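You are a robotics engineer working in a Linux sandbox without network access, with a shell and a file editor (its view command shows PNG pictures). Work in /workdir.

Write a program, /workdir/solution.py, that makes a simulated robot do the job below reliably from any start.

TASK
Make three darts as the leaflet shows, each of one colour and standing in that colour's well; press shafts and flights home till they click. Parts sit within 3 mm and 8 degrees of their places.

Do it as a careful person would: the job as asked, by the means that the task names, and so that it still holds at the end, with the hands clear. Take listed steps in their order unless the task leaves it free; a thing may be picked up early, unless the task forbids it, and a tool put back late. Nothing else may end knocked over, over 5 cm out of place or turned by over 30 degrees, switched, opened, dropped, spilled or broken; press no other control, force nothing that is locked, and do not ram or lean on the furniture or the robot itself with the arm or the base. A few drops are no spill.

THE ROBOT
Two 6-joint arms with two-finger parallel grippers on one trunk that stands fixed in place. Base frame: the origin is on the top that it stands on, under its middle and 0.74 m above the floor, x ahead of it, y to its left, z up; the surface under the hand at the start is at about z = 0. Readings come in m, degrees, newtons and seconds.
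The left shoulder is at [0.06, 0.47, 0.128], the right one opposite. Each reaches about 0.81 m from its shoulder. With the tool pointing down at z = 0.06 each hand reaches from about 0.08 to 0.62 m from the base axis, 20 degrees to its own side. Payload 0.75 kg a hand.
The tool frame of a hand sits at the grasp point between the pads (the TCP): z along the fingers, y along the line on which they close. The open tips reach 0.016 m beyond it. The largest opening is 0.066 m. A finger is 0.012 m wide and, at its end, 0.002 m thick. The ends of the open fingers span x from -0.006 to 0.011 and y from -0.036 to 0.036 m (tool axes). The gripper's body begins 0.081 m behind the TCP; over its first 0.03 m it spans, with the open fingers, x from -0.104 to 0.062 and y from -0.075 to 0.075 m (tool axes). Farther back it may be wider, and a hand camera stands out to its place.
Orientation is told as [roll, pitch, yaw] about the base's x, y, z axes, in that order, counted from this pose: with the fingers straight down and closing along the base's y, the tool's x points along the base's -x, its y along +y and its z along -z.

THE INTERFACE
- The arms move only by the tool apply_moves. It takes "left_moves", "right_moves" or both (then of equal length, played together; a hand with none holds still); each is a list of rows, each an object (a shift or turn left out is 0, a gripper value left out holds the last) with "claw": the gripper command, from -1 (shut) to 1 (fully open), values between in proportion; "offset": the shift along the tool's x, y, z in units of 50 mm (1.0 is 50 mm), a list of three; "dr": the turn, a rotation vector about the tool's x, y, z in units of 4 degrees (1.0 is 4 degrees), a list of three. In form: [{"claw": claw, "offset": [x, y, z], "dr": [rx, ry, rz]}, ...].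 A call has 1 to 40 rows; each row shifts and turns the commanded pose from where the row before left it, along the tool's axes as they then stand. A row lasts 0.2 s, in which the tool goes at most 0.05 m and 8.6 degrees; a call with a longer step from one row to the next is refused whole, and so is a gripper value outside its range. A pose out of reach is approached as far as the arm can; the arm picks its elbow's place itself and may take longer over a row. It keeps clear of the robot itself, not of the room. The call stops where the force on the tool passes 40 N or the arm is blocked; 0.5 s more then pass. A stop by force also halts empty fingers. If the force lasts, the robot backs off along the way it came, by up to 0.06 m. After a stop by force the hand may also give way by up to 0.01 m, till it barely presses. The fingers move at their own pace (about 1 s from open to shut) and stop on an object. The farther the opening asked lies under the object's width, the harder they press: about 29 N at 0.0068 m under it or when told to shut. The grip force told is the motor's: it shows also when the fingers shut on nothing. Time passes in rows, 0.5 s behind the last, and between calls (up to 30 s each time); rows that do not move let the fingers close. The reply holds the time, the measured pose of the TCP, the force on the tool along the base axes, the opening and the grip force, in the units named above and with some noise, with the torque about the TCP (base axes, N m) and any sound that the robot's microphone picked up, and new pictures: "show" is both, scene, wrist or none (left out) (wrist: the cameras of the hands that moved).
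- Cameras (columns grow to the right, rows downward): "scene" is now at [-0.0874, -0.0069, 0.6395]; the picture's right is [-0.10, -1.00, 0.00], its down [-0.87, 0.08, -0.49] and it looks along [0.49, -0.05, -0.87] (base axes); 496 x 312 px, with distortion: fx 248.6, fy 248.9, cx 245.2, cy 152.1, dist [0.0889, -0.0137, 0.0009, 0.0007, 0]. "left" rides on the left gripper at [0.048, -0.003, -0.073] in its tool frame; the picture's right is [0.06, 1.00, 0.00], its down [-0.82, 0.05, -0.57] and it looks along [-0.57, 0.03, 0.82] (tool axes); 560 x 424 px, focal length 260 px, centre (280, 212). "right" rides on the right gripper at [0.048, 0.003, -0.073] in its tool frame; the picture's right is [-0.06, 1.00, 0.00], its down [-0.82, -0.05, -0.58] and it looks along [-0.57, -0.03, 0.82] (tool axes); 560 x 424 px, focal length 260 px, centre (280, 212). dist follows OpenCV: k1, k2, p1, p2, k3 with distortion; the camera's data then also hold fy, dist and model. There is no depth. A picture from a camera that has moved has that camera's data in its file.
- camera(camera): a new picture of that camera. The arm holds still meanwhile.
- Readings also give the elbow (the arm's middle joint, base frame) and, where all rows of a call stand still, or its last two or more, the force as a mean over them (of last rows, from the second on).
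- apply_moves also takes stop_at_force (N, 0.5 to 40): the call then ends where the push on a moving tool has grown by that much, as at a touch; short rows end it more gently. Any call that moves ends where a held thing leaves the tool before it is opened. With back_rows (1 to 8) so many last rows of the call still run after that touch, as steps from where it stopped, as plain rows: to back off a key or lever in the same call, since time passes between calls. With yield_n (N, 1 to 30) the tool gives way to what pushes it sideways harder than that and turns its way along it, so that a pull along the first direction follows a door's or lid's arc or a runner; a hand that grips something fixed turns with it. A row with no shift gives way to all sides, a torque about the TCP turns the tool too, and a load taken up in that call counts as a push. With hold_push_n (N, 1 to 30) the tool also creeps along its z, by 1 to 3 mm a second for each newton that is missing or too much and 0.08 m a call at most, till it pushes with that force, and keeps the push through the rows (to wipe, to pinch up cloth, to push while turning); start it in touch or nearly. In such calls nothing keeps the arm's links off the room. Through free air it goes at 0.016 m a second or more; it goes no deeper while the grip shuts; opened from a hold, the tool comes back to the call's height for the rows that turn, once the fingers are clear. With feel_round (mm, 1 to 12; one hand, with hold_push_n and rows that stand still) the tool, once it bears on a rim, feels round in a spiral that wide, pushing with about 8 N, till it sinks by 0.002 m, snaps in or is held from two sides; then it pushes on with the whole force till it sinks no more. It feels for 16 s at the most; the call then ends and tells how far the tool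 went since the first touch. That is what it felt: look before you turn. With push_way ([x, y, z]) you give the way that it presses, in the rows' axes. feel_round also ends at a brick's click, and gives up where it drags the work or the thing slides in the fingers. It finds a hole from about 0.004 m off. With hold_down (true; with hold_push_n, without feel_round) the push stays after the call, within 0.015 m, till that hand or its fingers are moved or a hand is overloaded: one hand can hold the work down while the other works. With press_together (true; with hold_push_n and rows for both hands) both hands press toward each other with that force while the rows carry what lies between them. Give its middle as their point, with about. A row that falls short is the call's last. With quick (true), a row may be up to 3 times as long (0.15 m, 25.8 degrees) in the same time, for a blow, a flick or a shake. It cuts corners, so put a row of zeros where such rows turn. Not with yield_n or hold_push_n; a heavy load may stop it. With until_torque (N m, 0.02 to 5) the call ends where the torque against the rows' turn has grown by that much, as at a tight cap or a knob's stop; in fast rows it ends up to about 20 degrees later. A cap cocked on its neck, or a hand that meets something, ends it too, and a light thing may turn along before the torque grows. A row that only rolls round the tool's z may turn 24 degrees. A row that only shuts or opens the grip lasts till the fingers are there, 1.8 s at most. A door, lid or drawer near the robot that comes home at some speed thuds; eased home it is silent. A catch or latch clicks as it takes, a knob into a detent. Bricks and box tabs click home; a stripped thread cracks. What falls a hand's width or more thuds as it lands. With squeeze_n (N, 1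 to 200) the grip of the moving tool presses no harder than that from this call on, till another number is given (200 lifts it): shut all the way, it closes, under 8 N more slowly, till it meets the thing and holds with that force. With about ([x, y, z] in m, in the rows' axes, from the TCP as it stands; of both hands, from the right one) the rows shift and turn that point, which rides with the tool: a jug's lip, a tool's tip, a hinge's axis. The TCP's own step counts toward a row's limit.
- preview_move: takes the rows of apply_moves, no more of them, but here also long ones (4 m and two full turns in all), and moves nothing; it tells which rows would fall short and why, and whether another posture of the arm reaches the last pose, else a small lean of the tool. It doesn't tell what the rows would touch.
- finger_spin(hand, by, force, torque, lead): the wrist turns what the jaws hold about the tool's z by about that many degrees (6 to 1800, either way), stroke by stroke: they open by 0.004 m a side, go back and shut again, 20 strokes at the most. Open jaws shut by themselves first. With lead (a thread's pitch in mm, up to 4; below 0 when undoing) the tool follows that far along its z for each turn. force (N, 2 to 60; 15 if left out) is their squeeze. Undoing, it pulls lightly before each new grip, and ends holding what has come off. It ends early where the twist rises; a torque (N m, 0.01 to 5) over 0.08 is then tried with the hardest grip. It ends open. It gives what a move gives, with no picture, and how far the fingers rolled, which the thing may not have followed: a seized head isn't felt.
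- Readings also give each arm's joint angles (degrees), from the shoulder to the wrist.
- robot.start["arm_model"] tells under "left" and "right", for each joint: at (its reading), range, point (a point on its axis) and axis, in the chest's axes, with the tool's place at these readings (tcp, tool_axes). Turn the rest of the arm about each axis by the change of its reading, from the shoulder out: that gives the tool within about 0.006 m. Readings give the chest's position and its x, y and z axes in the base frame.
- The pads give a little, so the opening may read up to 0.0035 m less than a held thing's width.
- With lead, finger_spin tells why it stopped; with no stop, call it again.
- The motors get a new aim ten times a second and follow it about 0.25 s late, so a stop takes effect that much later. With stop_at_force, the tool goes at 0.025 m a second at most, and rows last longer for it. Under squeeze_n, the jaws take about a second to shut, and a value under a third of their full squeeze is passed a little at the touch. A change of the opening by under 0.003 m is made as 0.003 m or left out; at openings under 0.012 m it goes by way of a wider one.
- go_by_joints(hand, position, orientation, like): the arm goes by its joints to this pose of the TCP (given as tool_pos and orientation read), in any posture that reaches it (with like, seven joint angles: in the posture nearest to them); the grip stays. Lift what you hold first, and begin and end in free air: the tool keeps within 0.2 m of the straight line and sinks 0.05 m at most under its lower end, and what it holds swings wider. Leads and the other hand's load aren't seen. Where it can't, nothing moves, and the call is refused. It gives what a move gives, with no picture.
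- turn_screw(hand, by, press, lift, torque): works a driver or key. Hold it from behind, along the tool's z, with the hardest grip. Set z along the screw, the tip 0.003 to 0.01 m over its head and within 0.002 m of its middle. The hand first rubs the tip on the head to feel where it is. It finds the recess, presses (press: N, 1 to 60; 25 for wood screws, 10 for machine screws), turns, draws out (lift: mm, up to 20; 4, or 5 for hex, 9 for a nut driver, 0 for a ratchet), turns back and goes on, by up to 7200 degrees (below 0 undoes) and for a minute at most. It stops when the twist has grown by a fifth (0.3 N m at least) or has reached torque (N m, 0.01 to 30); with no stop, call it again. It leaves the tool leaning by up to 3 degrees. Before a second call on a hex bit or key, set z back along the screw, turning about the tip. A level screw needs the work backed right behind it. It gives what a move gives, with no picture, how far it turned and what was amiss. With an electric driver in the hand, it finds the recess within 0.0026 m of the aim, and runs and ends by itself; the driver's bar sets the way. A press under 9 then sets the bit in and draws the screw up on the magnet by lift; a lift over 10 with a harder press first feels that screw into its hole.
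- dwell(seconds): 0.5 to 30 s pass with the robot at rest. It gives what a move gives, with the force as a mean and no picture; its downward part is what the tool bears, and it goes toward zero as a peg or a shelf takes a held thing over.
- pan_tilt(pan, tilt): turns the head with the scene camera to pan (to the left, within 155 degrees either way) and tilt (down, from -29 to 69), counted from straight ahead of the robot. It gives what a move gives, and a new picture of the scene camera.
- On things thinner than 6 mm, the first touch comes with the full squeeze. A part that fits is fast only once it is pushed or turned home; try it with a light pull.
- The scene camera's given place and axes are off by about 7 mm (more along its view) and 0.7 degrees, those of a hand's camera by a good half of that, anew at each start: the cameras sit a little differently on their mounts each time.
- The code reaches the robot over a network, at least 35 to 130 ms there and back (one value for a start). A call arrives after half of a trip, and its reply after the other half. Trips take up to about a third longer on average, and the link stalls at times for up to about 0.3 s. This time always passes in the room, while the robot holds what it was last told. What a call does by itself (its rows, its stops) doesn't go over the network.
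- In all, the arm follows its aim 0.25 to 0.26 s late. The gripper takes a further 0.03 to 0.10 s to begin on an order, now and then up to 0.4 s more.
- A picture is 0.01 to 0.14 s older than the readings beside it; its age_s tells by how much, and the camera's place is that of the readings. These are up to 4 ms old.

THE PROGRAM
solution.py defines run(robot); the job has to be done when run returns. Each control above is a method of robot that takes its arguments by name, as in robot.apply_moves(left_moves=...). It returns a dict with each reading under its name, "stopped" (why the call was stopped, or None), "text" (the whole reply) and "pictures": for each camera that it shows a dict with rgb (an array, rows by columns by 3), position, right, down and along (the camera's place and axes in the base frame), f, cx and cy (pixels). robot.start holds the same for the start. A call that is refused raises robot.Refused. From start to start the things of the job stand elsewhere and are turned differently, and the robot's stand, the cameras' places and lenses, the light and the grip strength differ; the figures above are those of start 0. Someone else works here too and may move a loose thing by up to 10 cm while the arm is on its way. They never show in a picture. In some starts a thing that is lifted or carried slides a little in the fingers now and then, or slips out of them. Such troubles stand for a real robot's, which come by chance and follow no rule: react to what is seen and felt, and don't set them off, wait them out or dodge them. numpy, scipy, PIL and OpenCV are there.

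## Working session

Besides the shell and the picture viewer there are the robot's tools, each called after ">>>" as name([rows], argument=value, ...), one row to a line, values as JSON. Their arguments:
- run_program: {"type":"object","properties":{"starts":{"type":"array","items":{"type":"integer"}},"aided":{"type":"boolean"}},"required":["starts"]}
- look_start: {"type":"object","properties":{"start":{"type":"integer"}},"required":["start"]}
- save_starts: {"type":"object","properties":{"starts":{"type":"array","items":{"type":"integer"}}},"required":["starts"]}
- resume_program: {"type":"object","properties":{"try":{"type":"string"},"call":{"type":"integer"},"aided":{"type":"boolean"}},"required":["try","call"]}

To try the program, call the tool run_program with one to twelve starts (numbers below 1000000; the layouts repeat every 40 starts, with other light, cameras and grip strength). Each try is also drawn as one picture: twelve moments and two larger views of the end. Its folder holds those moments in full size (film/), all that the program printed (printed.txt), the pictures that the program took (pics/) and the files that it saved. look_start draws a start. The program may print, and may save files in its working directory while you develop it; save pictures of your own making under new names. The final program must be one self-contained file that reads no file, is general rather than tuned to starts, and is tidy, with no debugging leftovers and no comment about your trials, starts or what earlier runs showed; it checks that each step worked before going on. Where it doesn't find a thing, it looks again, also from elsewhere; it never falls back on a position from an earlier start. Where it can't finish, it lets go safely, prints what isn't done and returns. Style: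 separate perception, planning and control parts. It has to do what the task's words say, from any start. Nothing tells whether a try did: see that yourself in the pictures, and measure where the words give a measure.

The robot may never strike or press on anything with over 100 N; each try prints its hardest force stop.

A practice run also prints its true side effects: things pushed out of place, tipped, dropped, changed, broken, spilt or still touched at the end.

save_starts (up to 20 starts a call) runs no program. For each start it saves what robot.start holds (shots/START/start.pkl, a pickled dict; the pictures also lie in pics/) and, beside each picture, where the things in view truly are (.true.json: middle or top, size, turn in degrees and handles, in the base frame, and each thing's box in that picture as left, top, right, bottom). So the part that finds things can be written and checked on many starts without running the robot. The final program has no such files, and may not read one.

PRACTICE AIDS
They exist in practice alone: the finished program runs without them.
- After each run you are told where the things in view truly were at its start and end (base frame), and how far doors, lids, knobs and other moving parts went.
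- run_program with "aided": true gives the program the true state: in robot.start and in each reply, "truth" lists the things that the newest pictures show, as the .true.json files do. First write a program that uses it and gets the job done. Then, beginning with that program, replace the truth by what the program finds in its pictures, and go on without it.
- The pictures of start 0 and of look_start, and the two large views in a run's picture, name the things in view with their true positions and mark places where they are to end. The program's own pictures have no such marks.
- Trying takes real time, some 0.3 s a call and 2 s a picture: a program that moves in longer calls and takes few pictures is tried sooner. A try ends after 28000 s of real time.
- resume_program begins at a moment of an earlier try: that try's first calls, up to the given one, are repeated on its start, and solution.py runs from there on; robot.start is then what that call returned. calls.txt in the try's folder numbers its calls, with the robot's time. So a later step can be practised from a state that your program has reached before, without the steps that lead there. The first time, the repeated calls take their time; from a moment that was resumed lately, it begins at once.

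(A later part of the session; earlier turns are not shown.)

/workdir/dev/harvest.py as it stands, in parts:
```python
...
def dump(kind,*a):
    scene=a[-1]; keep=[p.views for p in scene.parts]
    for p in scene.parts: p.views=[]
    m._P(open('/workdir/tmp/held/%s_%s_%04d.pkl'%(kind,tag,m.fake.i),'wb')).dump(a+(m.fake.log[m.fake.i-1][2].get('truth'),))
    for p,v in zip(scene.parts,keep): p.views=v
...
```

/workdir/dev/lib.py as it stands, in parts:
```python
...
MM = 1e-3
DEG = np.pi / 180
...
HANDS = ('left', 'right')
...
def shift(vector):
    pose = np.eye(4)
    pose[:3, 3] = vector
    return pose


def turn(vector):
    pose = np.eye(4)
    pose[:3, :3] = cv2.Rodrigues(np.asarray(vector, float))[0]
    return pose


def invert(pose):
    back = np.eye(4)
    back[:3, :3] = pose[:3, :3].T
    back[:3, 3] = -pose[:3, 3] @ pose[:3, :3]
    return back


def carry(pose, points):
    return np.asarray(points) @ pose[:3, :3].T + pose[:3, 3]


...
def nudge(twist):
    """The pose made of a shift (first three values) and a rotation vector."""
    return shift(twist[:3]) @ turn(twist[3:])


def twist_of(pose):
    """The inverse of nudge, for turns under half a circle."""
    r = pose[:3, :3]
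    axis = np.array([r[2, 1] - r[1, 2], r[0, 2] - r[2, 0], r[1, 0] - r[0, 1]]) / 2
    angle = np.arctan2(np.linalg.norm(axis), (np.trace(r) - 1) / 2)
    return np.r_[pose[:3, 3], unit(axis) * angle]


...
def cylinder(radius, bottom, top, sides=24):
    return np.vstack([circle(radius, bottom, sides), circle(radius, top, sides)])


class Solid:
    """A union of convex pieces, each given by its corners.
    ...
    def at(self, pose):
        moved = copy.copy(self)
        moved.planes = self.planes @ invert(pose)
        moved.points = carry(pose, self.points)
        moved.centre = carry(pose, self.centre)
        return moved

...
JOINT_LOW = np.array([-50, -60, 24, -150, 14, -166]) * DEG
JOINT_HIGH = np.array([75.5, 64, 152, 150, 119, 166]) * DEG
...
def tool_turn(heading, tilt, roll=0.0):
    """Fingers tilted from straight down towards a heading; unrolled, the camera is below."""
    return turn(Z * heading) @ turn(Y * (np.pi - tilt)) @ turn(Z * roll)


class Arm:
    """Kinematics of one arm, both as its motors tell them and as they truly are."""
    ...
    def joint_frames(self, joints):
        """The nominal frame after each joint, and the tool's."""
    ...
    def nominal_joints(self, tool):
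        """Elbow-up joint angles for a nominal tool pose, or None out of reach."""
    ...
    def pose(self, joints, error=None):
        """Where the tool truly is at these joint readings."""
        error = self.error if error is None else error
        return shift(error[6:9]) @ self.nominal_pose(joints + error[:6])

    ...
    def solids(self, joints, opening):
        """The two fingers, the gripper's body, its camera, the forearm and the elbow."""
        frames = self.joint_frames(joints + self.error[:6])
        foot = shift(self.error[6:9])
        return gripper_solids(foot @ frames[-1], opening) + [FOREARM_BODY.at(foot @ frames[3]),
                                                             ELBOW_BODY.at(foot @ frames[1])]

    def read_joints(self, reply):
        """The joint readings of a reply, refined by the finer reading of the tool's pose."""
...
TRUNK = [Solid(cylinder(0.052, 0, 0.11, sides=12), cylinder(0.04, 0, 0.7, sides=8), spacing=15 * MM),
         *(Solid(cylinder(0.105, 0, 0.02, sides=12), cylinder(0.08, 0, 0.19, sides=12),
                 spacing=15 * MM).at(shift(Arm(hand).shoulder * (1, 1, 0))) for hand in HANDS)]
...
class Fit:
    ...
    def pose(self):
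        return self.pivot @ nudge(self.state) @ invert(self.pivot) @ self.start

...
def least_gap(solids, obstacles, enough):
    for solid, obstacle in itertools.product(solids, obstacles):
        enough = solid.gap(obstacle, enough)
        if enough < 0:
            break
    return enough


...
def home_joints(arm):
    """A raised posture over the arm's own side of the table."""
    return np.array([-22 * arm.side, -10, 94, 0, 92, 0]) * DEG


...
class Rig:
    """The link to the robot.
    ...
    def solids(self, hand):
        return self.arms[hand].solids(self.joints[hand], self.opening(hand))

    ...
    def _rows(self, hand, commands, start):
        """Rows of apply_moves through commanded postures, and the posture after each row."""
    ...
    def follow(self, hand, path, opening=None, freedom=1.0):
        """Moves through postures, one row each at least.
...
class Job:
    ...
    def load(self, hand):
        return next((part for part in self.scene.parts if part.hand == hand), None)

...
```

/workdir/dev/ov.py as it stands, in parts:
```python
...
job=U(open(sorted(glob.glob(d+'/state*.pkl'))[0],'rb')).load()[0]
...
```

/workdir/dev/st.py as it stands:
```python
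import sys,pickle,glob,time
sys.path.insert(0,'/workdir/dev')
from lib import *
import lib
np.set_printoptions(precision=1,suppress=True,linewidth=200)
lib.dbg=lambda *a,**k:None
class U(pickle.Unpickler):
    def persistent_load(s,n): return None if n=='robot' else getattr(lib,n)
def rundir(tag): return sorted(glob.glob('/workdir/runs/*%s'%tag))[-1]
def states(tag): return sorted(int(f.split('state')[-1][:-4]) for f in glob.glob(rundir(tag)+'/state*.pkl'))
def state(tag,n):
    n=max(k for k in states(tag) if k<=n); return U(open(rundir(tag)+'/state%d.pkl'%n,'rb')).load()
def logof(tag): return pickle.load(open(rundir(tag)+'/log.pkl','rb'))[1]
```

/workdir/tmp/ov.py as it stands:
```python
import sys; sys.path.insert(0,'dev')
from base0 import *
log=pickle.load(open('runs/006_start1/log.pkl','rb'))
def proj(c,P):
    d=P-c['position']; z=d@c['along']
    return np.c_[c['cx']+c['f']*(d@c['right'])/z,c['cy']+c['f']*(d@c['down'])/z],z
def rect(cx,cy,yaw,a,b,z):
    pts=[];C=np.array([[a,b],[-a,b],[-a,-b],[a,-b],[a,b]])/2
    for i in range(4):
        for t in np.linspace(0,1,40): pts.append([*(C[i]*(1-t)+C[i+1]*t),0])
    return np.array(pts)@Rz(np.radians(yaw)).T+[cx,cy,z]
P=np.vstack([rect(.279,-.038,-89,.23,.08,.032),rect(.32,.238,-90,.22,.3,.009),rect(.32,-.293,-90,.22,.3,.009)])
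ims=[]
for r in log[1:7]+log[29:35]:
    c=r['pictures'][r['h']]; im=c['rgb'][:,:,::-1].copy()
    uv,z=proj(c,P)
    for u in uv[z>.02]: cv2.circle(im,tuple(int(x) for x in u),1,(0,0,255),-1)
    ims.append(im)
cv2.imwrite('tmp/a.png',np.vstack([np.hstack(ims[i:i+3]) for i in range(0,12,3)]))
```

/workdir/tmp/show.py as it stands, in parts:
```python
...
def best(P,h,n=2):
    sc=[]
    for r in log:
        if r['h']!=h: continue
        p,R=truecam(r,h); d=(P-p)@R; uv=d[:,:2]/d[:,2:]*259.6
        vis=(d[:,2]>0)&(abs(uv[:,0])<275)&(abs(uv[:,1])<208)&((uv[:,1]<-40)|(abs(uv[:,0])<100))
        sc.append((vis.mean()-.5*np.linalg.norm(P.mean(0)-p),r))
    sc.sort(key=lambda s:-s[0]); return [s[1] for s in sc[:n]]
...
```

>>> run_program(starts=[0,2,3,5,7,8], aided=true)

```text
start 0: the program ran to its end; ended at 1237 s after 824 calls; force stops 0; side effects: none; picture: runs/028_start0/film.png
truly, at the start (base frame, m): dart stand middle [0.261, -0.023, 0.016], turned -106.0 degrees; red dart nose middle [0.374, 0.088, 0.014], turned -58.0 degrees; brass collar middle [0.368, -0.278, 0.015], turned -52.0 degrees; blue dart nose middle [0.422, 0.338, 0.023], turned -147.0 degrees; brass collar middle [0.471, -0.266, 0.007], turned 90.0 degrees; green dart nose middle [0.326, 0.34, 0.023], turned 80.0 degrees; brass collar middle [0.283, -0.386, 0.015], turned -54.0 degrees; red dart shaft middle [0.358, 0.17, 0.071], turned -88.0 degrees; red dart flight middle [0.212, -0.213, 0.023], turned -39.0 degrees; blue dart shaft middle [0.354, 0.3, 0.071], turned -88.0 degrees; blue dart flight middle [0.405, -0.164, 0.014], turned -176.0 degrees; green dart shaft middle [0.356, 0.235, 0.071], turned -88.0 degrees; green dart flight middle [0.402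, -0.45, 0.014], turned 93.0 degrees; shaft board middle [0.296, 0.233, 0.017], turned -88.0 degrees; dart leaflet middle [0.55, -0.026, 0.133], turned -88.0 degrees; flight board middle [0.311, -0.298, 0.011], turned -88.0 degrees
truly, at the end (base frame, m): dart stand middle [0.261, -0.023, 0.016], turned -106.0 degrees; red dart nose middle [0.282, 0.048, 0.036], turned -57.0 degrees; brass collar middle [0.26, -0.023, 0.056], turned -150.0 degrees; blue dart nose middle [0.26, -0.023, 0.036], turned 31.0 degrees; brass collar middle [0.282, 0.049, 0.056], turned -115.0 degrees; green dart nose middle [0.24, -0.096, 0.036], turned 83.0 degrees; brass collar middle [0.241, -0.096, 0.056], turned 5.0 degrees; red dart shaft middle [0.282, 0.048, 0.096], turned -29.0 degrees; red dart flight middle [0.286, 0.05, 0.166], turned 104.0 degrees; blue dart shaft middle [0.26, -0.023, 0.096], turned 165.0 degrees; blue dart flight middle [0.264, -0.026, 0.166], turned 48.0 degrees; green dart shaft middle [0.24, -0.096, 0.096], turned 121.0 degrees; green dart flight middle [0.243, -0.092, 0.166], turned 149.0 degrees; flight board middle [0.31, -0.299, 0.011], turned -88.0 degrees; shaft board middle [0.296, 0.233, 0.017], turned -88.0 degrees; dart leaflet middle [0.55, -0.026, 0.133], turned -88.0 degrees
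Setback with the blue dart: the blue nose does not go in.
Setback with the red dart: the fingers missed the brass collar.
Setback with the red dart: the fingers missed the brass collar.
Setback with the red dart: the red flight is not where it was.
Setback with the red dart: the right hand cannot reach that far.
All three darts are made.

start 2: the program ran to its end; ended at 845 s after 562 calls; force stops 0; side effects: none; picture: runs/028_start2/film.png
truly, at the start (base frame, m): dart stand middle [0.248, -0.022, 0.016], turned -83.0 degrees; red dart nose middle [0.38, 0.018, 0.014], turned -21.0 degrees; brass collar middle [0.397, -0.256, 0.015], turned 167.0 degrees; blue dart nose middle [0.489, 0.276, 0.009], turned 98.0 degrees; brass collar middle [0.372, -0.083, 0.006], turned -27.0 degrees; green dart nose middle [0.402, 0.065, 0.014], turned -74.0 degrees; brass collar middle [0.191, -0.311, 0.015], turned 138.0 degrees; red dart shaft middle [0.377, 0.182, 0.071], turned -92.0 degrees; red dart flight middle [0.245, -0.289, 0.023], turned -51.0 degrees; blue dart shaft middle [0.381, 0.311, 0.071], turned -92.0 degrees; blue dart flight middle [0.425, -0.337, 0.023], turned -17.0 degrees; green dart shaft middle [0.379, 0.246, 0.071], turned -92.0 degrees; green dart flight middle [0.252, -0.436, 0.014], turned 26.0 degrees; flight board middle [0.304, -0.283, 0.011], turned -92.0 degrees; shaft board middle [0.319, 0.248, 0.017], turned -92.0 degrees; dart leaflet middle [0.557, -0.025, 0.133], turned -92.0 degrees
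truly, at the end (base frame, m): dart stand middle [0.248, -0.022, 0.016], turned -83.0 degrees; red dart nose middle [0.239, 0.052, 0.036], turned -24.0 degrees; brass collar middle [0.258, -0.097, 0.056], turned 48.0 degrees; blue dart nose middle [0.249, -0.022, 0.036], turned 8.0 degrees; brass collar middle [0.249, -0.022, 0.056], turned -133.0 degrees; green dart nose middle [0.257, -0.097, 0.036], turned 176.0 degrees; brass collar middle [0.239, 0.053, 0.056], turned 23.0 degrees; red dart shaft middle [0.239, 0.052, 0.096], turned -48.0 degrees; red dart flight middle [0.236, 0.056, 0.166], turned -147.0 degrees; blue dart shaft middle [0.249, -0.022, 0.096], turned -119.0 degrees; blue dart flight middle [0.251, -0.019, 0.166], turned 143.0 degrees; green dart shaft middle [0.257, -0.097, 0.096], turned -165.0 degrees; green dart flight middle [0.26, -0.094, 0.166], turned 146.0 degrees; flight board middle [0.303, -0.283, 0.011], turned -92.0 degrees; shaft board middle [0.318, 0.249, 0.017], turned -92.0 degrees; dart leaflet middle [0.557, -0.025, 0.133], turned -92.0 degrees
All three darts are made.

start 3: the program ran to its end; ended at 1084 s after 783 calls; force stops 0; side effects: none; picture: runs/028_start3/film.png
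truly, at the start (base frame, m): dart stand middle [0.289, -0.007, 0.016], turned -96.0 degrees; red dart nose middle [0.177, 0.062, 0.014], turned -142.0 degrees; blue dart nose middle [0.207, 0.328, 0.023], turned 43.0 degrees; green dart nose middle [0.169, 0.249, 0.009], turned 81.0 degrees; red dart shaft middle [0.396, 0.187, 0.071], turned -90.0 degrees; red dart flight middle [0.183, -0.34, 0.012], turned 35.0 degrees; blue dart shaft middle [0.397, 0.317, 0.071], turned -90.0 degrees; blue dart flight middle [0.346, -0.24, 0.023], turned 47.0 degrees; green dart shaft middle [0.397, 0.252, 0.071], turned -90.0 degrees; green dart flight middle [0.412, 0.029, 0.014], turned -71.0 degrees; shaft board middle [0.336, 0.253, 0.017], turned -90.0 degrees; dart leaflet middle [0.582, -0.014, 0.133], turned -90.0 degrees; flight board middle [0.335, -0.279, 0.011], turned -90.0 degrees
truly, at the end (base frame, m): dart stand middle [0.289, -0.007, 0.016], turned -96.0 degrees; red dart nose middle [0.297, 0.067, 0.036], turned -140.0 degrees; brass collar middle [0.281, -0.083, 0.056], turned -133.0 degrees; blue dart nose middle [0.29, -0.008, 0.036], turned 93.0 degrees; brass collar middle [0.298, 0.067, 0.056], turned 88.0 degrees; green dart nose middle [0.281, -0.082, 0.036], turned -146.0 degrees; brass collar middle [0.29, -0.008, 0.056], turned 42.0 degrees; red dart shaft middle [0.297, 0.067, 0.096], turned 135.0 degrees; red dart flight middle [0.177, -0.337, 0.011], turned 11.0 degrees; blue dart shaft middle [0.29, -0.008, 0.096], turned -14.0 degrees; blue dart flight middle [0.293, -0.004, 0.166], turned 136.0 degrees; green dart shaft middle [0.281, -0.082, 0.096], turned -166.0 degrees; green dart flight middle [0.282, -0.078, 0.166], turned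 164.0 degrees; shaft board middle [0.336, 0.253, 0.017], turned -90.0 degrees; flight board middle [0.335, -0.279, 0.011], turned -90.0 degrees; dart leaflet middle [0.582, -0.014, 0.133], turned -90.0 degrees
Setback with the red dart: the fingers missed the red flight.
Setback with the red dart: the fingers missed the red flight.
Setback with the red dart: the fingers missed the red flight.
Setback with the red dart: the fingers missed the red flight.
Setback with the red dart: the fingers missed the red flight.
Setback with the red dart: the red flight is not where it was.
Setback with the red dart: no hand can take the red flight to its place.
Setback with the red dart: no hand can take the red flight to its place.
Not done: the red dart still needs its flight.
Not done: the green dart is no longer seen in its well.

start 5: the program ran to its end; ended at 1072 s after 725 calls; force stops 0; side effects: none; picture: runs/028_start5/film.png
truly, at the start (base frame, m): dart stand middle [0.259, -0.019, 0.016], turned -88.0 degrees; red dart nose middle [0.174, -0.065, 0.014], turned 16.0 degrees; brass collar middle [0.419, -0.123, 0.006], turned 111.0 degrees; blue dart nose middle [0.425, 0.373, 0.014], turned 82.0 degrees; brass collar middle [0.362, -0.041, 0.006], turned 112.0 degrees; green dart nose middle [0.332, 0.185, 0.023], turned -70.0 degrees; brass collar middle [0.314, -0.495, 0.006], turned 81.0 degrees; red dart shaft middle [0.38, 0.173, 0.071], turned -90.0 degrees; red dart flight middle [0.336, -0.121, 0.014], turned 80.0 degrees; blue dart shaft middle [0.38, 0.303, 0.071], turned -90.0 degrees; blue dart flight middle [0.422, -0.233, 0.023], turned 96.0 degrees; green dart shaft middle [0.38, 0.238, 0.071], turned -90.0 degrees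; green dart flight middle [0.183, -0.372, 0.023], turned -102.0 degrees; flight board middle [0.32, -0.293, 0.011], turned -90.0 degrees; shaft board middle [0.32, 0.238, 0.017], turned -90.0 degrees; dart leaflet middle [0.566, -0.028, 0.133], turned -90.0 degrees
truly, at the end (base frame, m): dart stand middle [0.259, -0.019, 0.016], turned -88.0 degrees; red dart nose middle [0.257, 0.056, 0.036], turned -83.0 degrees; brass collar middle [0.257, 0.056, 0.056], turned 19.0 degrees; blue dart nose middle [0.259, -0.018, 0.036], turned 81.0 degrees; brass collar middle [0.262, -0.094, 0.056], turned 130.0 degrees; green dart nose middle [0.262, -0.094, 0.036], turned 169.0 degrees; brass collar middle [0.258, -0.018, 0.056], turned -86.0 degrees; red dart shaft middle [0.257, 0.056, 0.096], turned -50.0 degrees; red dart flight middle [0.26, 0.06, 0.166], turned 138.0 degrees; blue dart shaft middle [0.259, -0.018, 0.096], turned -89.0 degrees; blue dart flight middle [0.258, -0.014, 0.166], turned -165.0 degrees; green dart shaft middle [0.262, -0.094, 0.096], turned -16.0 degrees; green dart flight middle [0.259, -0.09, 0.166], turned -138.0 degrees; flight board middle [0.32, -0.293, 0.011], turned -90.0 degrees; shaft board middle [0.319, 0.239, 0.017], turned -90.0 degrees; dart leaflet middle [0.566, -0.028, 0.133], turned -90.0 degrees
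Setback with the green dart: the green nose cannot be put in place as it is held.
Setback with the blue dart: a move was stopped: stopped in row 23 (right hand): the held thing left the tool; the commanded pose is now the measured one.
The blue flight has slipped out of the fingers.
Setback with the blue dart: the blue flight is not where it was.
Setback with the blue dart: the blue flight is not where it was.
All three darts are made.

start 7: the program ran to its end; ended at 763 s after 532 calls; force stops 0; side effects: none; picture: runs/028_start7/film.png
truly, at the start (base frame, m): dart stand middle [0.299, -0.002, 0.016], turned -82.0 degrees; red dart nose middle [0.211, 0.289, 0.023], turned 94.0 degrees; brass collar middle [0.412, 0.097, 0.006], turned -40.0 degrees; blue dart nose middle [0.383, 0.361, 0.023], turned 157.0 degrees; green dart nose middle [0.199, 0.013, 0.014], turned 62.0 degrees; brass collar middle [0.272, -0.396, 0.007], turned 4.0 degrees; red dart shaft middle [0.379, 0.195, 0.071], turned -91.0 degrees; red dart flight middle [0.208, -0.278, 0.023], turned -28.0 degrees; blue dart shaft middle [0.381, 0.324, 0.071], turned -91.0 degrees; blue dart flight middle [0.419, -0.145, 0.014], turned 46.0 degrees; green dart shaft middle [0.38, 0.259, 0.071], turned -91.0 degrees; green dart flight middle [0.354, -0.325, 0.023], turned -76.0 degrees; shaft board middle [0.32, 0.261, 0.017], turned -91.0 degrees; flight board middle [0.312, -0.271, 0.011], turned -91.0 degrees; dart leaflet middle [0.562, -0.009, 0.133], turned -91.0 degrees
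truly, at the end (base frame, m): dart stand middle [0.299, -0.002, 0.016], turned -82.0 degrees; red dart nose middle [0.289, 0.072, 0.036], turned 95.0 degrees; brass collar middle [0.3, -0.002, 0.056], turned 2.0 degrees; blue dart nose middle [0.3, -0.002, 0.036], turned 97.0 degrees; brass collar middle [0.309, -0.077, 0.056], turned -10.0 degrees; green dart nose middle [0.309, -0.076, 0.036], turned 169.0 degrees; brass collar middle [0.289, 0.072, 0.056], turned 104.0 degrees; red dart shaft middle [0.289, 0.072, 0.096], turned -29.0 degrees; red dart flight middle [0.294, 0.073, 0.166], turned 104.0 degrees; blue dart shaft middle [0.3, -0.002, 0.096], turned 165.0 degrees; blue dart flight middle [0.296, 0.001, 0.166], turned -132.0 degrees; green dart shaft middle [0.309, -0.076, 0.096], turned -1.0 degrees; green dart flight middle [0.312, -0.073, 0.166], turned 146.0 degrees; flight board middle [0.312, -0.27, 0.011], turned -91.0 degrees; shaft board middle [0.319, 0.261, 0.017], turned -91.0 degrees; dart leaflet middle [0.562, -0.009, 0.133], turned -91.0 degrees
All three darts are made.

start 8: the program ran to its end; ended at 1461 s after 1018 calls; force stops 0; side effects: none; picture: runs/028_start8/film.png
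truly, at the start (base frame, m): dart stand middle [0.27, -0.028, 0.016], turned -90.0 degrees; red dart nose middle [0.181, -0.011, 0.014], turned -103.0 degrees; brass collar middle [0.344, -0.122, 0.006], turned 119.0 degrees; blue dart nose middle [0.219, 0.335, 0.023], turned 32.0 degrees; brass collar middle [0.439, -0.093, 0.006], turned 166.0 degrees; green dart nose middle [0.426, 0.205, 0.023], turned -1.0 degrees; brass collar middle [0.293, -0.486, 0.006], turned -96.0 degrees; red dart shaft middle [0.38, 0.173, 0.071], turned -90.0 degrees; red dart flight middle [0.156, -0.219, 0.014], turned 50.0 degrees; blue dart shaft middle [0.38, 0.303, 0.071], turned -90.0 degrees; blue dart flight middle [0.358, -0.054, 0.014], turned 88.0 degrees; green dart shaft middle [0.38, 0.238, 0.071], turned -90.0 degrees; green dart flight middle [0.345, -0.195, 0.023], turned 139.0 degrees; flight board middle [0.32, -0.293, 0.011], turned -90.0 degrees; shaft board middle [0.32, 0.238, 0.017], turned -90.0 degrees; dart leaflet middle [0.566, -0.028, 0.133], turned -90.0 degrees
truly, at the end (base frame, m): dart stand middle [0.27, -0.028, 0.016], turned -90.0 degrees; red dart nose middle [0.27, 0.047, 0.036], turned -101.0 degrees; brass collar middle [0.27, -0.103, 0.056], turned 120.0 degrees; blue dart nose middle [0.27, -0.028, 0.036], turned 167.0 degrees; brass collar middle [0.27, 0.048, 0.056], turned -165.0 degrees; green dart nose middle [0.27, -0.103, 0.036], turned -176.0 degrees; brass collar middle [0.27, -0.028, 0.056], turned -169.0 degrees; red dart shaft middle [0.27, 0.047, 0.096], turned 151.0 degrees; red dart flight middle [0.275, 0.047, 0.166], turned 89.0 degrees; blue dart shaft middle [0.27, -0.028, 0.096], turned 147.0 degrees; blue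 dart flight middle [0.267, -0.032, 0.166], turned -30.0 degrees; green dart shaft middle [0.27, -0.103, 0.096], turned 135.0 degrees; green dart flight middle [0.271, -0.098, 0.166], turned 162.0 degrees; flight board middle [0.32, -0.293, 0.011], turned -90.0 degrees; shaft board middle [0.319, 0.239, 0.017], turned -90.0 degrees; dart leaflet middle [0.566, -0.028, 0.133], turned -90.0 degrees
Setback with the green dart: the green nose is not seen where it should be.
Setback with the green dart: the green nose is not seen where it should be.
Setback with the blue dart: the blue flight does not go in.
Setback with the blue dart: the right hand finds no clear way.
Setback with the blue dart: the left hand finds no clear way.
Setback with the blue dart: the left hand finds no clear way.
Setback with the blue dart: the left hand finds no clear way.
Setback with the blue dart: the left hand finds no clear way.
Setback with the red dart: the red flight is not where it was.
All three darts are made.
```

```bash
cd /workdir; d=runs/028_start3; awk '/red flight by|red flight DETOUR/{p=1} p' $d/trace.txt | grep -E " by |DETOUR|SETBACK|reach|grip|search|survey|review" | cut -c1-170 | head -60; cat dev/ov.py | head -30
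```

```text
 421 595.1 red flight by right cost 3.3 tilt 54.00
 424 605.5   reach True moved 0.3 turned 1.9 [-1.2 -1.8 48.7]
 434 621.5   reach True moved 0.4 turned 0.4 [-5.   5.1  6.4] | err [ 1.6 -0.1  1.4] t90
 443 636.2   reach True moved 0.2 turned 0.4 [-8.9  9.4  7.5] | err [1.7 0.1 1.4] t90
 444 637.4   grip 0.00 23.60 purchase 0.00
 445 638.5 SETBACK red flight the fingers missed the red flight
 451 643.7   search red flight [ 184.7 -339.9   33.5] 1 [ 185.9 -340.3   17.4] None
 451 643.7 red flight by right cost 2.8 tilt 34.00
 454 650.6   reach True moved 3.4 turned 3.7 [ 14.  -11.7  56. ]
 464 667.0   reach True moved 0.7 turned 0.7 [12.9 -6.   4.9] | err [1.2 0.6 2.8] t90
 473 681.7   reach True moved 0.2 turned 0.4 [13.7 -7.3  4.2] | err [1.3 0.5 3. ] t90
 474 682.9   grip 0.00 25.60 purchase 0.00
 475 684.0 SETBACK red flight the fingers missed the red flight
 480 688.9   search red flight [ 184.3 -339.5   33.5] 1 [ 184.5 -340.3   14.5] None
 538 754.4   survey [290.   -9.2   0. ] []
 538 754.4 red flight by right cost 3.3 tilt 54.00
 541 764.3   reach True moved 0.3 turned 0.4 [-8.4 17.2 54.8]
 551 780.5   reach True moved 0.2 turned 0.2 [-9.9 12.9  7.6] | err [1.7 0.3 1.6] t90
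 560 795.2   reach True moved 0.1 turned 0.1 [-8.7 11.8  6.9] | err [1.7 0.4 1.6] t90
 561 796.4   grip 0.00 25.70 purchase 0.00
 562 797.5 SETBACK red flight the fingers missed the red flight
 568 802.8   search red flight [ 184.7 -339.6   33.5] 1 [ 185.8 -340.5   17.4] None
 568 802.8 red flight by right cost 2.8 tilt 34.00
 571 809.4   reach True moved 2.9 turned 2.7 [13.9 -9.5 61.8]
 581 825.8   reach True moved 0.4 turned 0.2 [13.3 -8.7  3.6] | err [ 1.8 -0.2  3.5] t90
 590 840.6   reach True moved 0.2 turned 0.4 [14.5 -8.5  4.3] | err [ 1.8 -0.4  3.6] t90
 591 841.8   grip 0.00 25.90 purchase 0.00
 592 842.9 SETBACK red flight the fingers missed the red flight
 597 847.6   search red flight [ 184.8 -340.4   33.5] 1 [ 184.6 -340.1   14.5] None
 655 911.4   survey [290.   -9.1   0. ] []
 655 911.4 red flight by right cost 3.2 tilt 54.00
 658 920.9   reach True moved 0.2 turned 0.9 [-8.7 17.2 57.7]
 668 937.3   reach True moved 0.3 turned 0.5 [-9.  11.8  8.9] | err [1.7 0.4 1.6] t90
 677 952.0   reach True moved 0.2 turned 0.2 [-8.2 11.5  7.5] | err [1.6 0.5 1.5] t90
 678 953.1   grip 0.00 25.70 purchase 0.00
 679 955.1 SETBACK red flight the fingers missed the red flight
 685 960.5   search red flight [ 184.6 -339.5   33.5] 1 [ 181.3 -340.1   16.2] None
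 685 960.5 red flight by right cost 2.5 tilt 44.00
 688 963.2   reach True moved 1.9 turned 2.1 [-5.1  8.5 64.3]
 698 979.9   reach True moved 2.7 turned 1.4 [-8.5 13.4  9.8] | err [2.  0.5 1.1] t84
 707 994.5   reach True moved 4.0 turned 9.5 [-8.8 11.6 10.1] | err [ 2.  -0.2  0.4] t86
 707 994.5 SETBACK red flight the red flight is not where it was
 713 1000.3   search red flight [ 179.  -337.2   25. ] 1 [ 180.5 -337.6   15. ] None
 771 1063.2   survey [290.1  -9.1   0. ] []
 771 1063.2 SETBACK red flight no hand can take the red flight to its place
 773 1070.0 SETBACK red flight no hand can take the red flight to its place
 776 1073.7   review: gone green
# usage: ov.py run R S cols call:hand ...  crops centred on the carrying hand's fingertips (carrier = h2 or own)
import sys,pickle,glob,cv2,numpy as np
sys.path.insert(0,'/workdir/dev')
from lib import *
d=sorted(glob.glob('/workdir/runs/*%s'%sys.argv[1]))[-1]; R=int(sys.argv[2]); S=int(sys.argv[3]); cols=int(sys.argv[4])
start,log=pickle.load(open(d+'/log.pkl','rb')); T=[]
import types
class U(pickle.Unpickler):
    def persistent_load(s,n): return None if n=='robot' else globals()[n]
job=U(open(sorted(glob.glob(d+'/state*.pkl'))[0],'rb')).load()[0]
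H={'l':'left','r':'right'}
for a in sys.argv[5:]:
    n,h,c=a.split(':'); v=View(log[int(n)-1][2],H[h],job.arms,job.rig.gains[H[h]]); im=log[int(n)-1][2]['pictures'][H[h]]['rgb'][...,::-1]
    p=carry(v.tools[H[c]],Z*TIP) if c in H else np.array(c.split(','),float)*MM
    c=v.project(p)[0]
    M=np.array([[S,0,(R-c[0])*S],[0,S,(R-c[1])*S]],float); t=cv2.warpAffine(np.ascontiguousarray(im),M,(2*R*S,2*R*S),flags=cv2.INTER_CUBIC)
    cv2.putText(t,'%s %s'%(n,h),(2,14),0,0.5,(0,255,255),1); T.append(t)
T+=[T[0]*0]*(-len(T)%cols); cv2.imwrite('/workdir/tmp/a.png',np.vstack([np.hstack(T[i:i+cols]) for i in range(0,len(T),cols)]))
```

```bash
cd /workdir; cat > tmp/g.py <<'EOF'
from st import *
log=logof('028_start3'); job=state('028_start3',421)[0]; arm=job.arms['right']
for n in list(range(422,446))+list(range(452,466)):
    name,k,r=log[n-1]
    if name!='apply_moves': print(n,name,r['text'][:200]); continue
    j=arm.read_joints(r); print(n,len(k.get('right_moves',[])),j/DEG,arm.pose(j)[:3,3]/MM,r['right_contact_force'],r['stopped'], [l for l in r['text'].split('\n') if ':' not in l or 'short' in l or 'note' in l][:2])
EOF
dev/py tmp/g.py | cut -c1-330 | awk 'NR<=9 || NR>=22'
```

```text
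422 preview_move every row is in reach
423 40 [ -4.9  -9.4 143.7  31.7  72.   34.8] [ 218.3 -386.5   64.3] [5.8, 0.2, -1.9] None []
424 1 [ -5.   -9.4 143.8  31.6  72.2  35.2] [ 217.2 -386.6   64.4] [6.0, -1.2, -2.4] None []
425 4 [  1.8  -7.2 148.3  34.   62.5  36.8] [ 205.2 -368.7   35. ] [2.0, 0.1, 3.6] None []
426 6 [  2.9  -6.7 149.6  35.2  60.4  36.7] [ 201.1 -364.8   28.8] [1.4, -0.6, 3.7] None []
427 6 [  3.   -6.1 149.3  35.1  60.8  36.4] [ 201.1 -364.5   28.5] [2.1, -1.1, 2.9] None []
428 6 [  2.8  -6.3 149.5  35.3  60.2  36.4] [ 201.6 -365.1   27.7] [1.7, -0.9, 3.4] None []
429 6 [  3.2  -6.2 149.3  35.2  60.6  36.2] [ 201.2 -363.9   28.5] [0.9, -0.7, 2.9] None []
430 6 [  2.6  -6.1 149.4  35.2  60.9  36.3] [ 200.9 -365.3   28.4] [1.3, -1.2, 2.6] None []
443 1 [  1.5  -7.3 149.8  35.   64.2  36.1] [ 191.8 -366.    35.9] [0.6, -1.3, 2.6] None []
444 1 [  1.6  -7.3 149.8  35.   64.1  36.1] [ 191.4 -365.6   35.7] [1.2, -1.1, 2.9] None []
445 1 [  1.8  -7.2 149.8  35.   64.1  36.1] [ 191.2 -365.3   35.5] [-0.6, -1.1, 2.1] None []
452 preview_move every row is in reach
453 23 [  -8.3    2.5  137.1   31.7   84.9 -143.2] [ 218.2 -391.    73.3] [1.5, -0.4, 3.5] None []
454 1 [  -8.3    2.4  137.2   31.7   84.8 -143.2] [ 217.5 -390.7   73.1] [1.0, -1.2, 2.8] None []
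455 5 [  -5.4    9.7  141.5   36.2   79.9 -147.2] [ 196.2 -369.2   44.3] [0.8, -1.3, 3.1] None []
456 7 [  -3.9   10.9  142.2   38.5   77.7 -149.1] [ 196.1 -360.4   37.3] [2.8, -1.5, 3.5] None []
457 6 [  -3.9   10.7  142.4   38.5   77.6 -149.1] [ 195.7 -360.2   37.7] [2.5, -1.3, 1.4] None []
458 6 [  -3.7   10.8  142.1   38.7   77.8 -149.3] [ 197.  -359.4   38.1] [1.5, -0.1, 2.2] None []
459 6 [  -4.1   10.8  142.2   38.8   77.8 -149.2] [ 196.9 -359.9   38.2] [1.8, -0.7, 3.2] None []
460 6 [  -3.8   10.6  142.2   38.7   77.7 -149.3] [ 196.7 -359.8   38.2] [2.2, -1.0, 2.3] None []
461 6 [  -3.9   10.7  142.2   38.7   77.9 -149.2] [ 196.6 -359.7   38.5] [2.3, -1.7, 3.6] None []
462 6 [  -3.9   10.6  142.2   38.6   77.7 -149.3] [ 196.6 -359.9   38.3] [3.2, -0.7, 3.5] None []
463 6 [  -3.8   10.8  142.1   38.5   78.  -149.1] [ 196.5 -360.    38.5] [2.2, -1.1, 2.8] None []
464 1 [  -3.9   10.8  142.2   38.6   77.9 -149.2] [ 196.4 -360.    38.4] [1.6, -0.5, 4.0] None []
465 6 [  -4.2   11.2  142.3   38.6   78.2 -149.1] [ 195.1 -360.4   38.1] [2.7, -0.4, 2.1] None []
```

```bash
cd /workdir; cat > tmp/g.py <<'EOF'
from st import *
log=logof('028_start3'); job=state('028_start3',421)[0]; arm=job.arms['right']
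for n in (423,425,426,455,456,540):
    name,k,r=log[n-1]
    print(n,[l for l in r['text'].split('\n') if not l.startswith(('left','right_j','right_t','right_o','right_g','right_e','right_c','right_f','chest','head'))], [k for k in r if k not in log[0][2]])
EOF
dev/py tmp/g.py | cut -c1-700; awk '$1>=424 && $1<=436' runs/028_start3/trace.txt | cut -c1-120; dev/py dev/ov.py 028_start3 200 1 3 424:r:r 434:r:r 464:r:r
```

```text
423 ['clock: 604.8', "right joints allow a turn about the tool's z of: [140.0, -210.0]"] ["right joints allow a turn about the tool's z of"]
425 ['clock: 606.9', "right joints allow a turn about the tool's z of: [130.0, -210.0]"] ["right joints allow a turn about the tool's z of"]
426 ['clock: 608.6', "right joints allow a turn about the tool's z of: [50.0, -10.0]"] ["right joints allow a turn about the tool's z of"]
455 ['clock: 652.2', "right joints allow a turn about the tool's z of: [320.0, -20.0]"] ["right joints allow a turn about the tool's z of"]
456 ['clock: 654.1', "right joints allow a turn about the tool's z of: [320.0, -20.0]"] ["right joints allow a turn about the tool's z of"]
540 ['clock: 763.6', "right joints allow a turn about the tool's z of: [130.0, -210.0]"] ["right joints allow a turn about the tool's z of"]
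 424 605.5   reach True moved 0.3 turned 1.9 [-1.2 -1.8 48.7]
 426 608.6    settle [ 1.1 -1.7  3.5]
 427 610.4    settle [ 1.  -1.5  3.2]
 428 612.1    settle [ 1.6 -2.   2.4]
 429 613.8    settle [ 1.  -0.9  3.2]
 430 615.6    settle [ 0.7 -2.2  3.2]
 431 617.3    settle [-0.4 -1.4  4.6]
 432 619.0    settle [-1.4 -1.7  5.6]
 433 620.8    settle [-4.1 -2.3  7.9]
 434 621.5   reach True moved 0.4 turned 0.4 [-5.   5.1  6.4] | err [ 1.6 -0.1  1.4] t90
 435 623.3    settle [-4.8 -1.4  8.9]
 436 625.1    settle [-5.4 -1.1 10.2]
```

View /workdir/runs/028_start3/film.png

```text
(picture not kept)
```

```bash
cd /workdir; cat > tmp/x.py <<'EOF'

def _run(robot):
    rig = Rig(robot); rng = np.random.default_rng(0); out = []
    hand = 'right'; arm = rig.arms[hand]
    rig.follow(hand, [home_joints(arm)])
    print([(j['range']) for j in robot.start['arm_model'][hand]['joints']] if 'joints' in robot.start['arm_model'][hand] else str(robot.start['arm_model'][hand])[:900])
    while len(out) < 500:
        r, a = rng.uniform(0.12, 0.27), rng.uniform(-10, 80) * DEG
        p = arm.shoulder * (1, 1, 0) + np.array([r * np.cos(a), r * np.sin(a), rng.uniform(0.015, 0.06)])
        tool = shift(p) @ tool_turn(rng.uniform(0, 6.3), rng.uniform(0, 60) * DEG) @ turn(Z * rng.uniform(0, 6.3))
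        j = arm.nominal_joints(tool)
        if j is None: continue
        ranged = j * (-arm.side, 1, 1, 1, 1, 1)
        if not ((ranged > JOINT_LOW).all() and (ranged < JOINT_HIGH + np.array([0, 0, 8 * DEG, 0, 0, 0])).all()): continue
        j0 = arm.nominal_joints(shift(Z * 0.12) @ tool)
        if j0 is None or np.abs(j0 - j).max() > 1: continue
        rows, _ = rig._rows(hand, [j0, j], rig.command[hand])
        while len(rows) > 40:
            first, second = (nudge(np.r_[np.array(row['offset']) * 0.05, np.array(row['dr']) * 4 * DEG]) for row in rows[:2])
            move = twist_of(first @ second)
            rows[:2] = [{'offset': (move[:3] / 0.05).tolist(), 'dr': (move[3:] / (4 * DEG)).tolist()}]
        out.append((j, len(rows), robot.preview_move(**{hand + '_moves': rows})['text']))
    pickle.dump(out, open('prev.pkl', 'wb'))
EOF
cat dev/lib.py dev/tail.py tmp/x.py > solution.py
```

```text
(no output)
```

>>> run_program(starts=[3], aided=true)

```text
start 3: the program ran to its end; ended at 27 s after 501 calls; force stops 0; side effects: none; picture: runs/029_start3/film.png
truly, at the start (base frame, m): dart stand middle [0.289, -0.007, 0.016], turned -96.0 degrees; red dart nose middle [0.177, 0.062, 0.014], turned -142.0 degrees; blue dart nose middle [0.207, 0.328, 0.023], turned 43.0 degrees; green dart nose middle [0.169, 0.249, 0.009], turned 81.0 degrees; red dart shaft middle [0.396, 0.187, 0.071], turned -90.0 degrees; red dart flight middle [0.183, -0.34, 0.012], turned 35.0 degrees; blue dart shaft middle [0.397, 0.317, 0.071], turned -90.0 degrees; blue dart flight middle [0.346, -0.24, 0.023], turned 47.0 degrees; green dart shaft middle [0.397, 0.252, 0.071], turned -90.0 degrees; green dart flight middle [0.412, 0.029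, 0.014], turned -71.0 degrees; shaft board middle [0.336, 0.253, 0.017], turned -90.0 degrees; dart leaflet middle [0.582, -0.014, 0.133], turned -90.0 degrees; flight board middle [0.335, -0.279, 0.011], turned -90.0 degrees
truly, at the end (base frame, m): dart stand middle [0.289, -0.007, 0.016], turned -96.0 degrees; red dart nose middle [0.177, 0.062, 0.014], turned -142.0 degrees; brass collar middle [0.168, -0.198, 0.007], turned 87.0 degrees; blue dart nose middle [0.207, 0.328, 0.023], turned 43.0 degrees; green dart nose middle [0.169, 0.249, 0.009], turned 81.0 degrees; red dart shaft middle [0.396, 0.187, 0.071], turned -90.0 degrees; red dart flight middle [0.183, -0.34, 0.012], turned 35.0 degrees; blue dart shaft middle [0.397, 0.317, 0.071], turned -90.0 degrees; blue dart flight middle [0.346, -0.24, 0.023], turned 47.0 degrees; green dart shaft middle [0.397, 0.252, 0.071], turned -90.0 degrees; green dart flight middle [0.412, 0.029, 0.014], turned -71.0 degrees; shaft board middle [0.336, 0.253, 0.017], turned -90.0 degrees; flight board middle [0.335, -0.279, 0.011], turned -90.0 degrees; dart leaflet middle [0.582, -0.014, 0.133], turned -90.0 degrees
{'at': [54.92, 33.41, 0.0, 42.21, 0.06, 105.45, 54.75], 'range': [[-175.0, 175.0], [-104.0, 70.0], [0.0, 0.0], [2.0, 178.0], [-175.0, 175.0], [-105.0, 126.0], [-175.0, 175.0]], 'point': [[0.06, -0.47, -0.048], [0.06, -0.47, 0.0], [0.06, -0.47, 0.0], [0.1835, -0.2941, 0.2177], [0.2948, -0.1356, 0.2673], [0.3505, -0.0563, 0.2922], [0.3493, -0.0579, 0.1875]], 'axis': [[0.0, 0.0, 1.0], [-0.8183, 0.5747, 0.0], [0.0, 0.0, 0.0], [-0.8183, 0.5747, 0.0], [0.5567, 0.7927, 0.2483], [-0.8185, 0.5745, 0.001], [-0.0115, -0.0147, -0.9998]], 'slides': [False, False, False, False, False, False, False], 'tcp': [0.3483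, -0.0593, 0.0925], 'tool_axes': [[-0.9999, -0.0024, 0.0108], [-0.0025, 0.9999, -0.0146], [-0.0107, -0.0147, -0.9998]]}
```

```bash
cd /workdir; cat > tmp/g.py <<'EOF'
from st import *
import re,collections
O=pickle.load(open('/workdir/runs/029_start3/prev.pkl','rb'))
C=collections.Counter(re.sub(r'[-\d.]+','#',t)[:230] for j,n,t in O)
for k,v in C.most_common(8): print(v,k)
arm=Arm('right'); R=[]
for j,n,t in O:
    s=arm.solids(j,0.066); fr=arm.joint_frames(j)
    up=Solid(cylinder(0.03,0,0.3,8)).at(fr[1])
    R.append(('short' in t, j[2]/DEG, least_gap(s[:4],TRUNK[2:],1)/MM, least_gap(s[:4],[up],1)/MM, j[4]/DEG))
R=np.array(R)
for lo in range(-20,70,5):
    m=(R[:,2]>=lo)&(R[:,2]<lo+5)
    if m.any(): print('gap',lo,m.sum(),'short %.2f'%R[m,0].mean(), 'elbow<150: %d %.2f'%((m&(R[:,1]<150)).sum(), R[m&(R[:,1]<150),0].mean()))
for lo in range(130,162,3):
    m=(R[:,1]>=lo)&(R[:,1]<lo+3)&(R[:,2]>30)
    if m.any(): print('elbow',lo,m.sum(),'short %.2f'%R[m,0].mean())
for j in ([2.9,-6.7,149.6,35.2,60.4,36.7],[-3.9,10.7,142.2,38.6,77.8,-149.2]):
    j=np.array(j)*DEG; s=arm.solids(j,0.026); print([least_gap([x],TRUNK[2:],1)/MM for x in s[:4]])
EOF
dev/py tmp/g.py 2>&1 | grep -v Warn
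```

```text
401 every row is in reach
44 right hand would fall short: row # (row #: the arm would meet the robot's body; short by # m and # degrees; no clear posture reaches the last pose from here; it does with the tool turned by [#, #, #] degrees about the base axes)
22 right hand would fall short: row #, # (row #: the arm would meet the robot's body; short by # m and # degrees; no clear posture reaches the last pose from here)
13 right hand would fall short: row #, #, # (row #: the arm would meet the robot's body; short by # m and # degrees; no clear posture reaches the last pose from here)
12 right hand would fall short: row #, # (row #: the arm would meet the robot's body; short by # m and # degrees; no clear posture reaches the last pose from here; it does with the tool turned by [#, #, #] degrees about the base axes
7 right hand would fall short: row # (row #: the arm would meet the robot's body; short by # m and # degrees; no clear posture reaches the last pose from here)
1 right hand would fall short: row # (row #: joint # at its end (# is at the shoulder); short by # m and # degrees; another posture of the arm reaches the last pose)
gap -20 8 short 0.50 elbow<150: 1 0.00
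gap -15 9 short 0.67 elbow<150: 2 0.00
gap -10 12 short 0.67 elbow<150: 4 0.50
gap -5 18 short 0.89 elbow<150: 3 0.33
gap 0 20 short 0.90 elbow<150: 3 0.67
gap 5 26 short 0.58 elbow<150: 14 0.50
gap 10 20 short 0.45 elbow<150: 12 0.42
gap 15 32 short 0.34 elbow<150: 19 0.47
gap 20 32 short 0.09 elbow<150: 22 0.09
gap 25 17 short 0.06 elbow<150: 10 0.10
gap 30 22 short 0.00 elbow<150: 15 0.00
gap 35 30 short 0.00 elbow<150: 26 0.00
gap 40 22 short 0.00 elbow<150: 17 0.00
gap 45 33 short 0.00 elbow<150: 27 0.00
gap 50 21 short 0.00 elbow<150: 19 0.00
gap 55 18 short 0.00 elbow<150: 17 0.00
gap 60 21 short 0.00 elbow<150: 20 0.00
gap 65 13 short 0.00 elbow<150: 13 0.00
elbow 130 21 short 0.00
elbow 133 34 short 0.00
elbow 136 27 short 0.00
elbow 139 29 short 0.00
elbow 142 31 short 0.00
elbow 145 20 short 0.00
elbow 148 24 short 0.00
elbow 151 12 short 0.00
elbow 154 6 short 0.00
elbow 157 2 short 0.00
[np.float64(37.31216697696486), np.float64(85.57229122393711), np.float64(25.085577865366428), np.float64(78.18466640415504)]
[np.float64(81.83667710770806), np.float64(41.123932803937485), np.float64(33.922033167256366), np.float64(63.21314464533295)]
```

```bash
cd /workdir; cat > tmp/g.py <<'EOF'
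from st import *
import re,collections
O=pickle.load(open('/workdir/runs/029_start3/prev.pkl','rb'))
arm=Arm('right'); y=np.array(['short' in t and 'body' in t for j,n,t in O])
P=[]
for j,n,t in O:
    s=arm.solids(j,0.066); fr=arm.joint_frames(j)
    pts=np.vstack([x.points for x in s[:4]]); P.append(carry(invert(fr[0]),pts)+Z*0.128)
    ids=np.concatenate([np.full(len(x.points),i) for i,x in enumerate(s[:4])])
P=np.array(P); r=np.hypot(P[...,0],P[...,1]); z=P[...,2]
rng=np.random.default_rng(0); best=[]
def gap(p):
    r1,h1,r2,h2=p
    d1=np.hypot(np.maximum(r-r1,0),np.maximum(z-h1,0))+np.minimum(np.maximum(r-r1,z-h1),0); d2=np.hypot(np.maximum(r-r2,0),np.maximum(z-h2,0))+np.minimum(np.maximum(r-r2,z-h2),0)
    return np.minimum(d1,d2).min(1)
for k in range(400):
    p=np.array([rng.uniform(.06,.13),rng.uniform(.02,.12),rng.uniform(.02,.09),rng.uniform(.1,.25)])
    g=gap(p); th=np.sort(g[y])[-2]; best.append(((g[~y]<th).sum(),th,p))
for b in sorted(best,key=lambda b:b[0])[:6]: print(b[0],b[1]/MM,b[2]/MM)
g=gap((.105,.02,.08,.19)); th=np.sort(g[y])[-2]; print('now',(g[~y]<th).sum(),th/MM)
# sag statistics
S=[]
for tag in ('028_start2','028_start7','028_start0','028_start8','028_start5','028_start3'):
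    for n in states(tag):
        job=state(tag,n)[0]
        for h in HANDS: S.append(job.rig.sag[h]/DEG)
    print(tag,np.array(S).mean(0),np.array(S).min(0),np.array(S).max(0)); S=[]
EOF
dev/py tmp/g.py 2>&1 | grep -v Warn
```

```text
18 -9.475031604452996 [120.5  90.2  40.6 215.1]
18 -14.575701519380868 [123.8 102.8  79.9 116. ]
19 -5.118366996352611 [113.5  96.4  58.6 126.1]
20 -13.068297769934873 [124.1  95.2  39.2 240.7]
20 -14.298734221932675 [122.6 106.   57.4 156.6]
20 -10.276521578961168 [120.6  94.4  34.1 112.7]
now 80 25.86101431117829
028_start2 [-0.1  0.1 -0.3  0.1 -0.1 -0. ] [-1.  -1.1 -1.  -0.8 -0.9 -1. ] [0.6 1.3 0.7 0.9 0.4 0.8]
028_start7 [-0.  -0.4  0.2 -0.1  0.  -0. ] [-0.6 -1.1 -0.5 -1.1 -1.  -1.1] [0.4 0.2 1.1 1.5 0.4 0.8]
028_start0 [ 0.1 -0.4  0.   0.   0.2  0.1] [-0.3 -2.2 -1.2 -1.  -0.4 -1.4] [0.7 0.6 1.1 1.8 0.9 1.5]
028_start8 [ 0.1 -0.  -0.3 -0.2  0.1  0. ] [-0.8 -0.8 -1.6 -0.9 -0.9 -1.5] [0.7 0.8 1.3 1.1 1.  1.5]
028_start5 [-0.2  0.  -0.4 -0.   0.2 -0.4] [-1.1 -1.  -1.6 -1.3 -1.  -2.6] [0.3 1.4 0.9 2.4 1.4 0.5]
028_start3 [ 0.4  0.3  0.1 -0.1 -0.1  0.3] [-0.6 -0.9 -1.  -0.9 -3.  -0.7] [3.  3.  3.  2.4 0.7 3. ]
```

```bash
cd /workdir; awk '$1>=772' runs/028_start3/trace.txt | cut -c1-120; dev/py dev/ov.py 028_start3 130 2 2 776:l:285,-45,90 779:r:285,-45,90
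```

```text
 773 1070.0 saved 773
 773 1070.0 SETBACK red flight no hand can take the red flight to its place
 774 1070.0   travel left 1 [-47.6   8.2  94.5  -3.   76.7  57.1]
 776 1073.7   review: gone green
 777 1073.7   travel right 1 [ 42.2  30.7  60.3   3.6  88.6 -97.5]
 780 1077.0   travel left 1 [-22. -10.  94.   0.  92.   0.]
 782 1080.0   travel right 1 [ 22. -10.  94.   0.  92.   0.]
cpu 77 s, clock 1084
```

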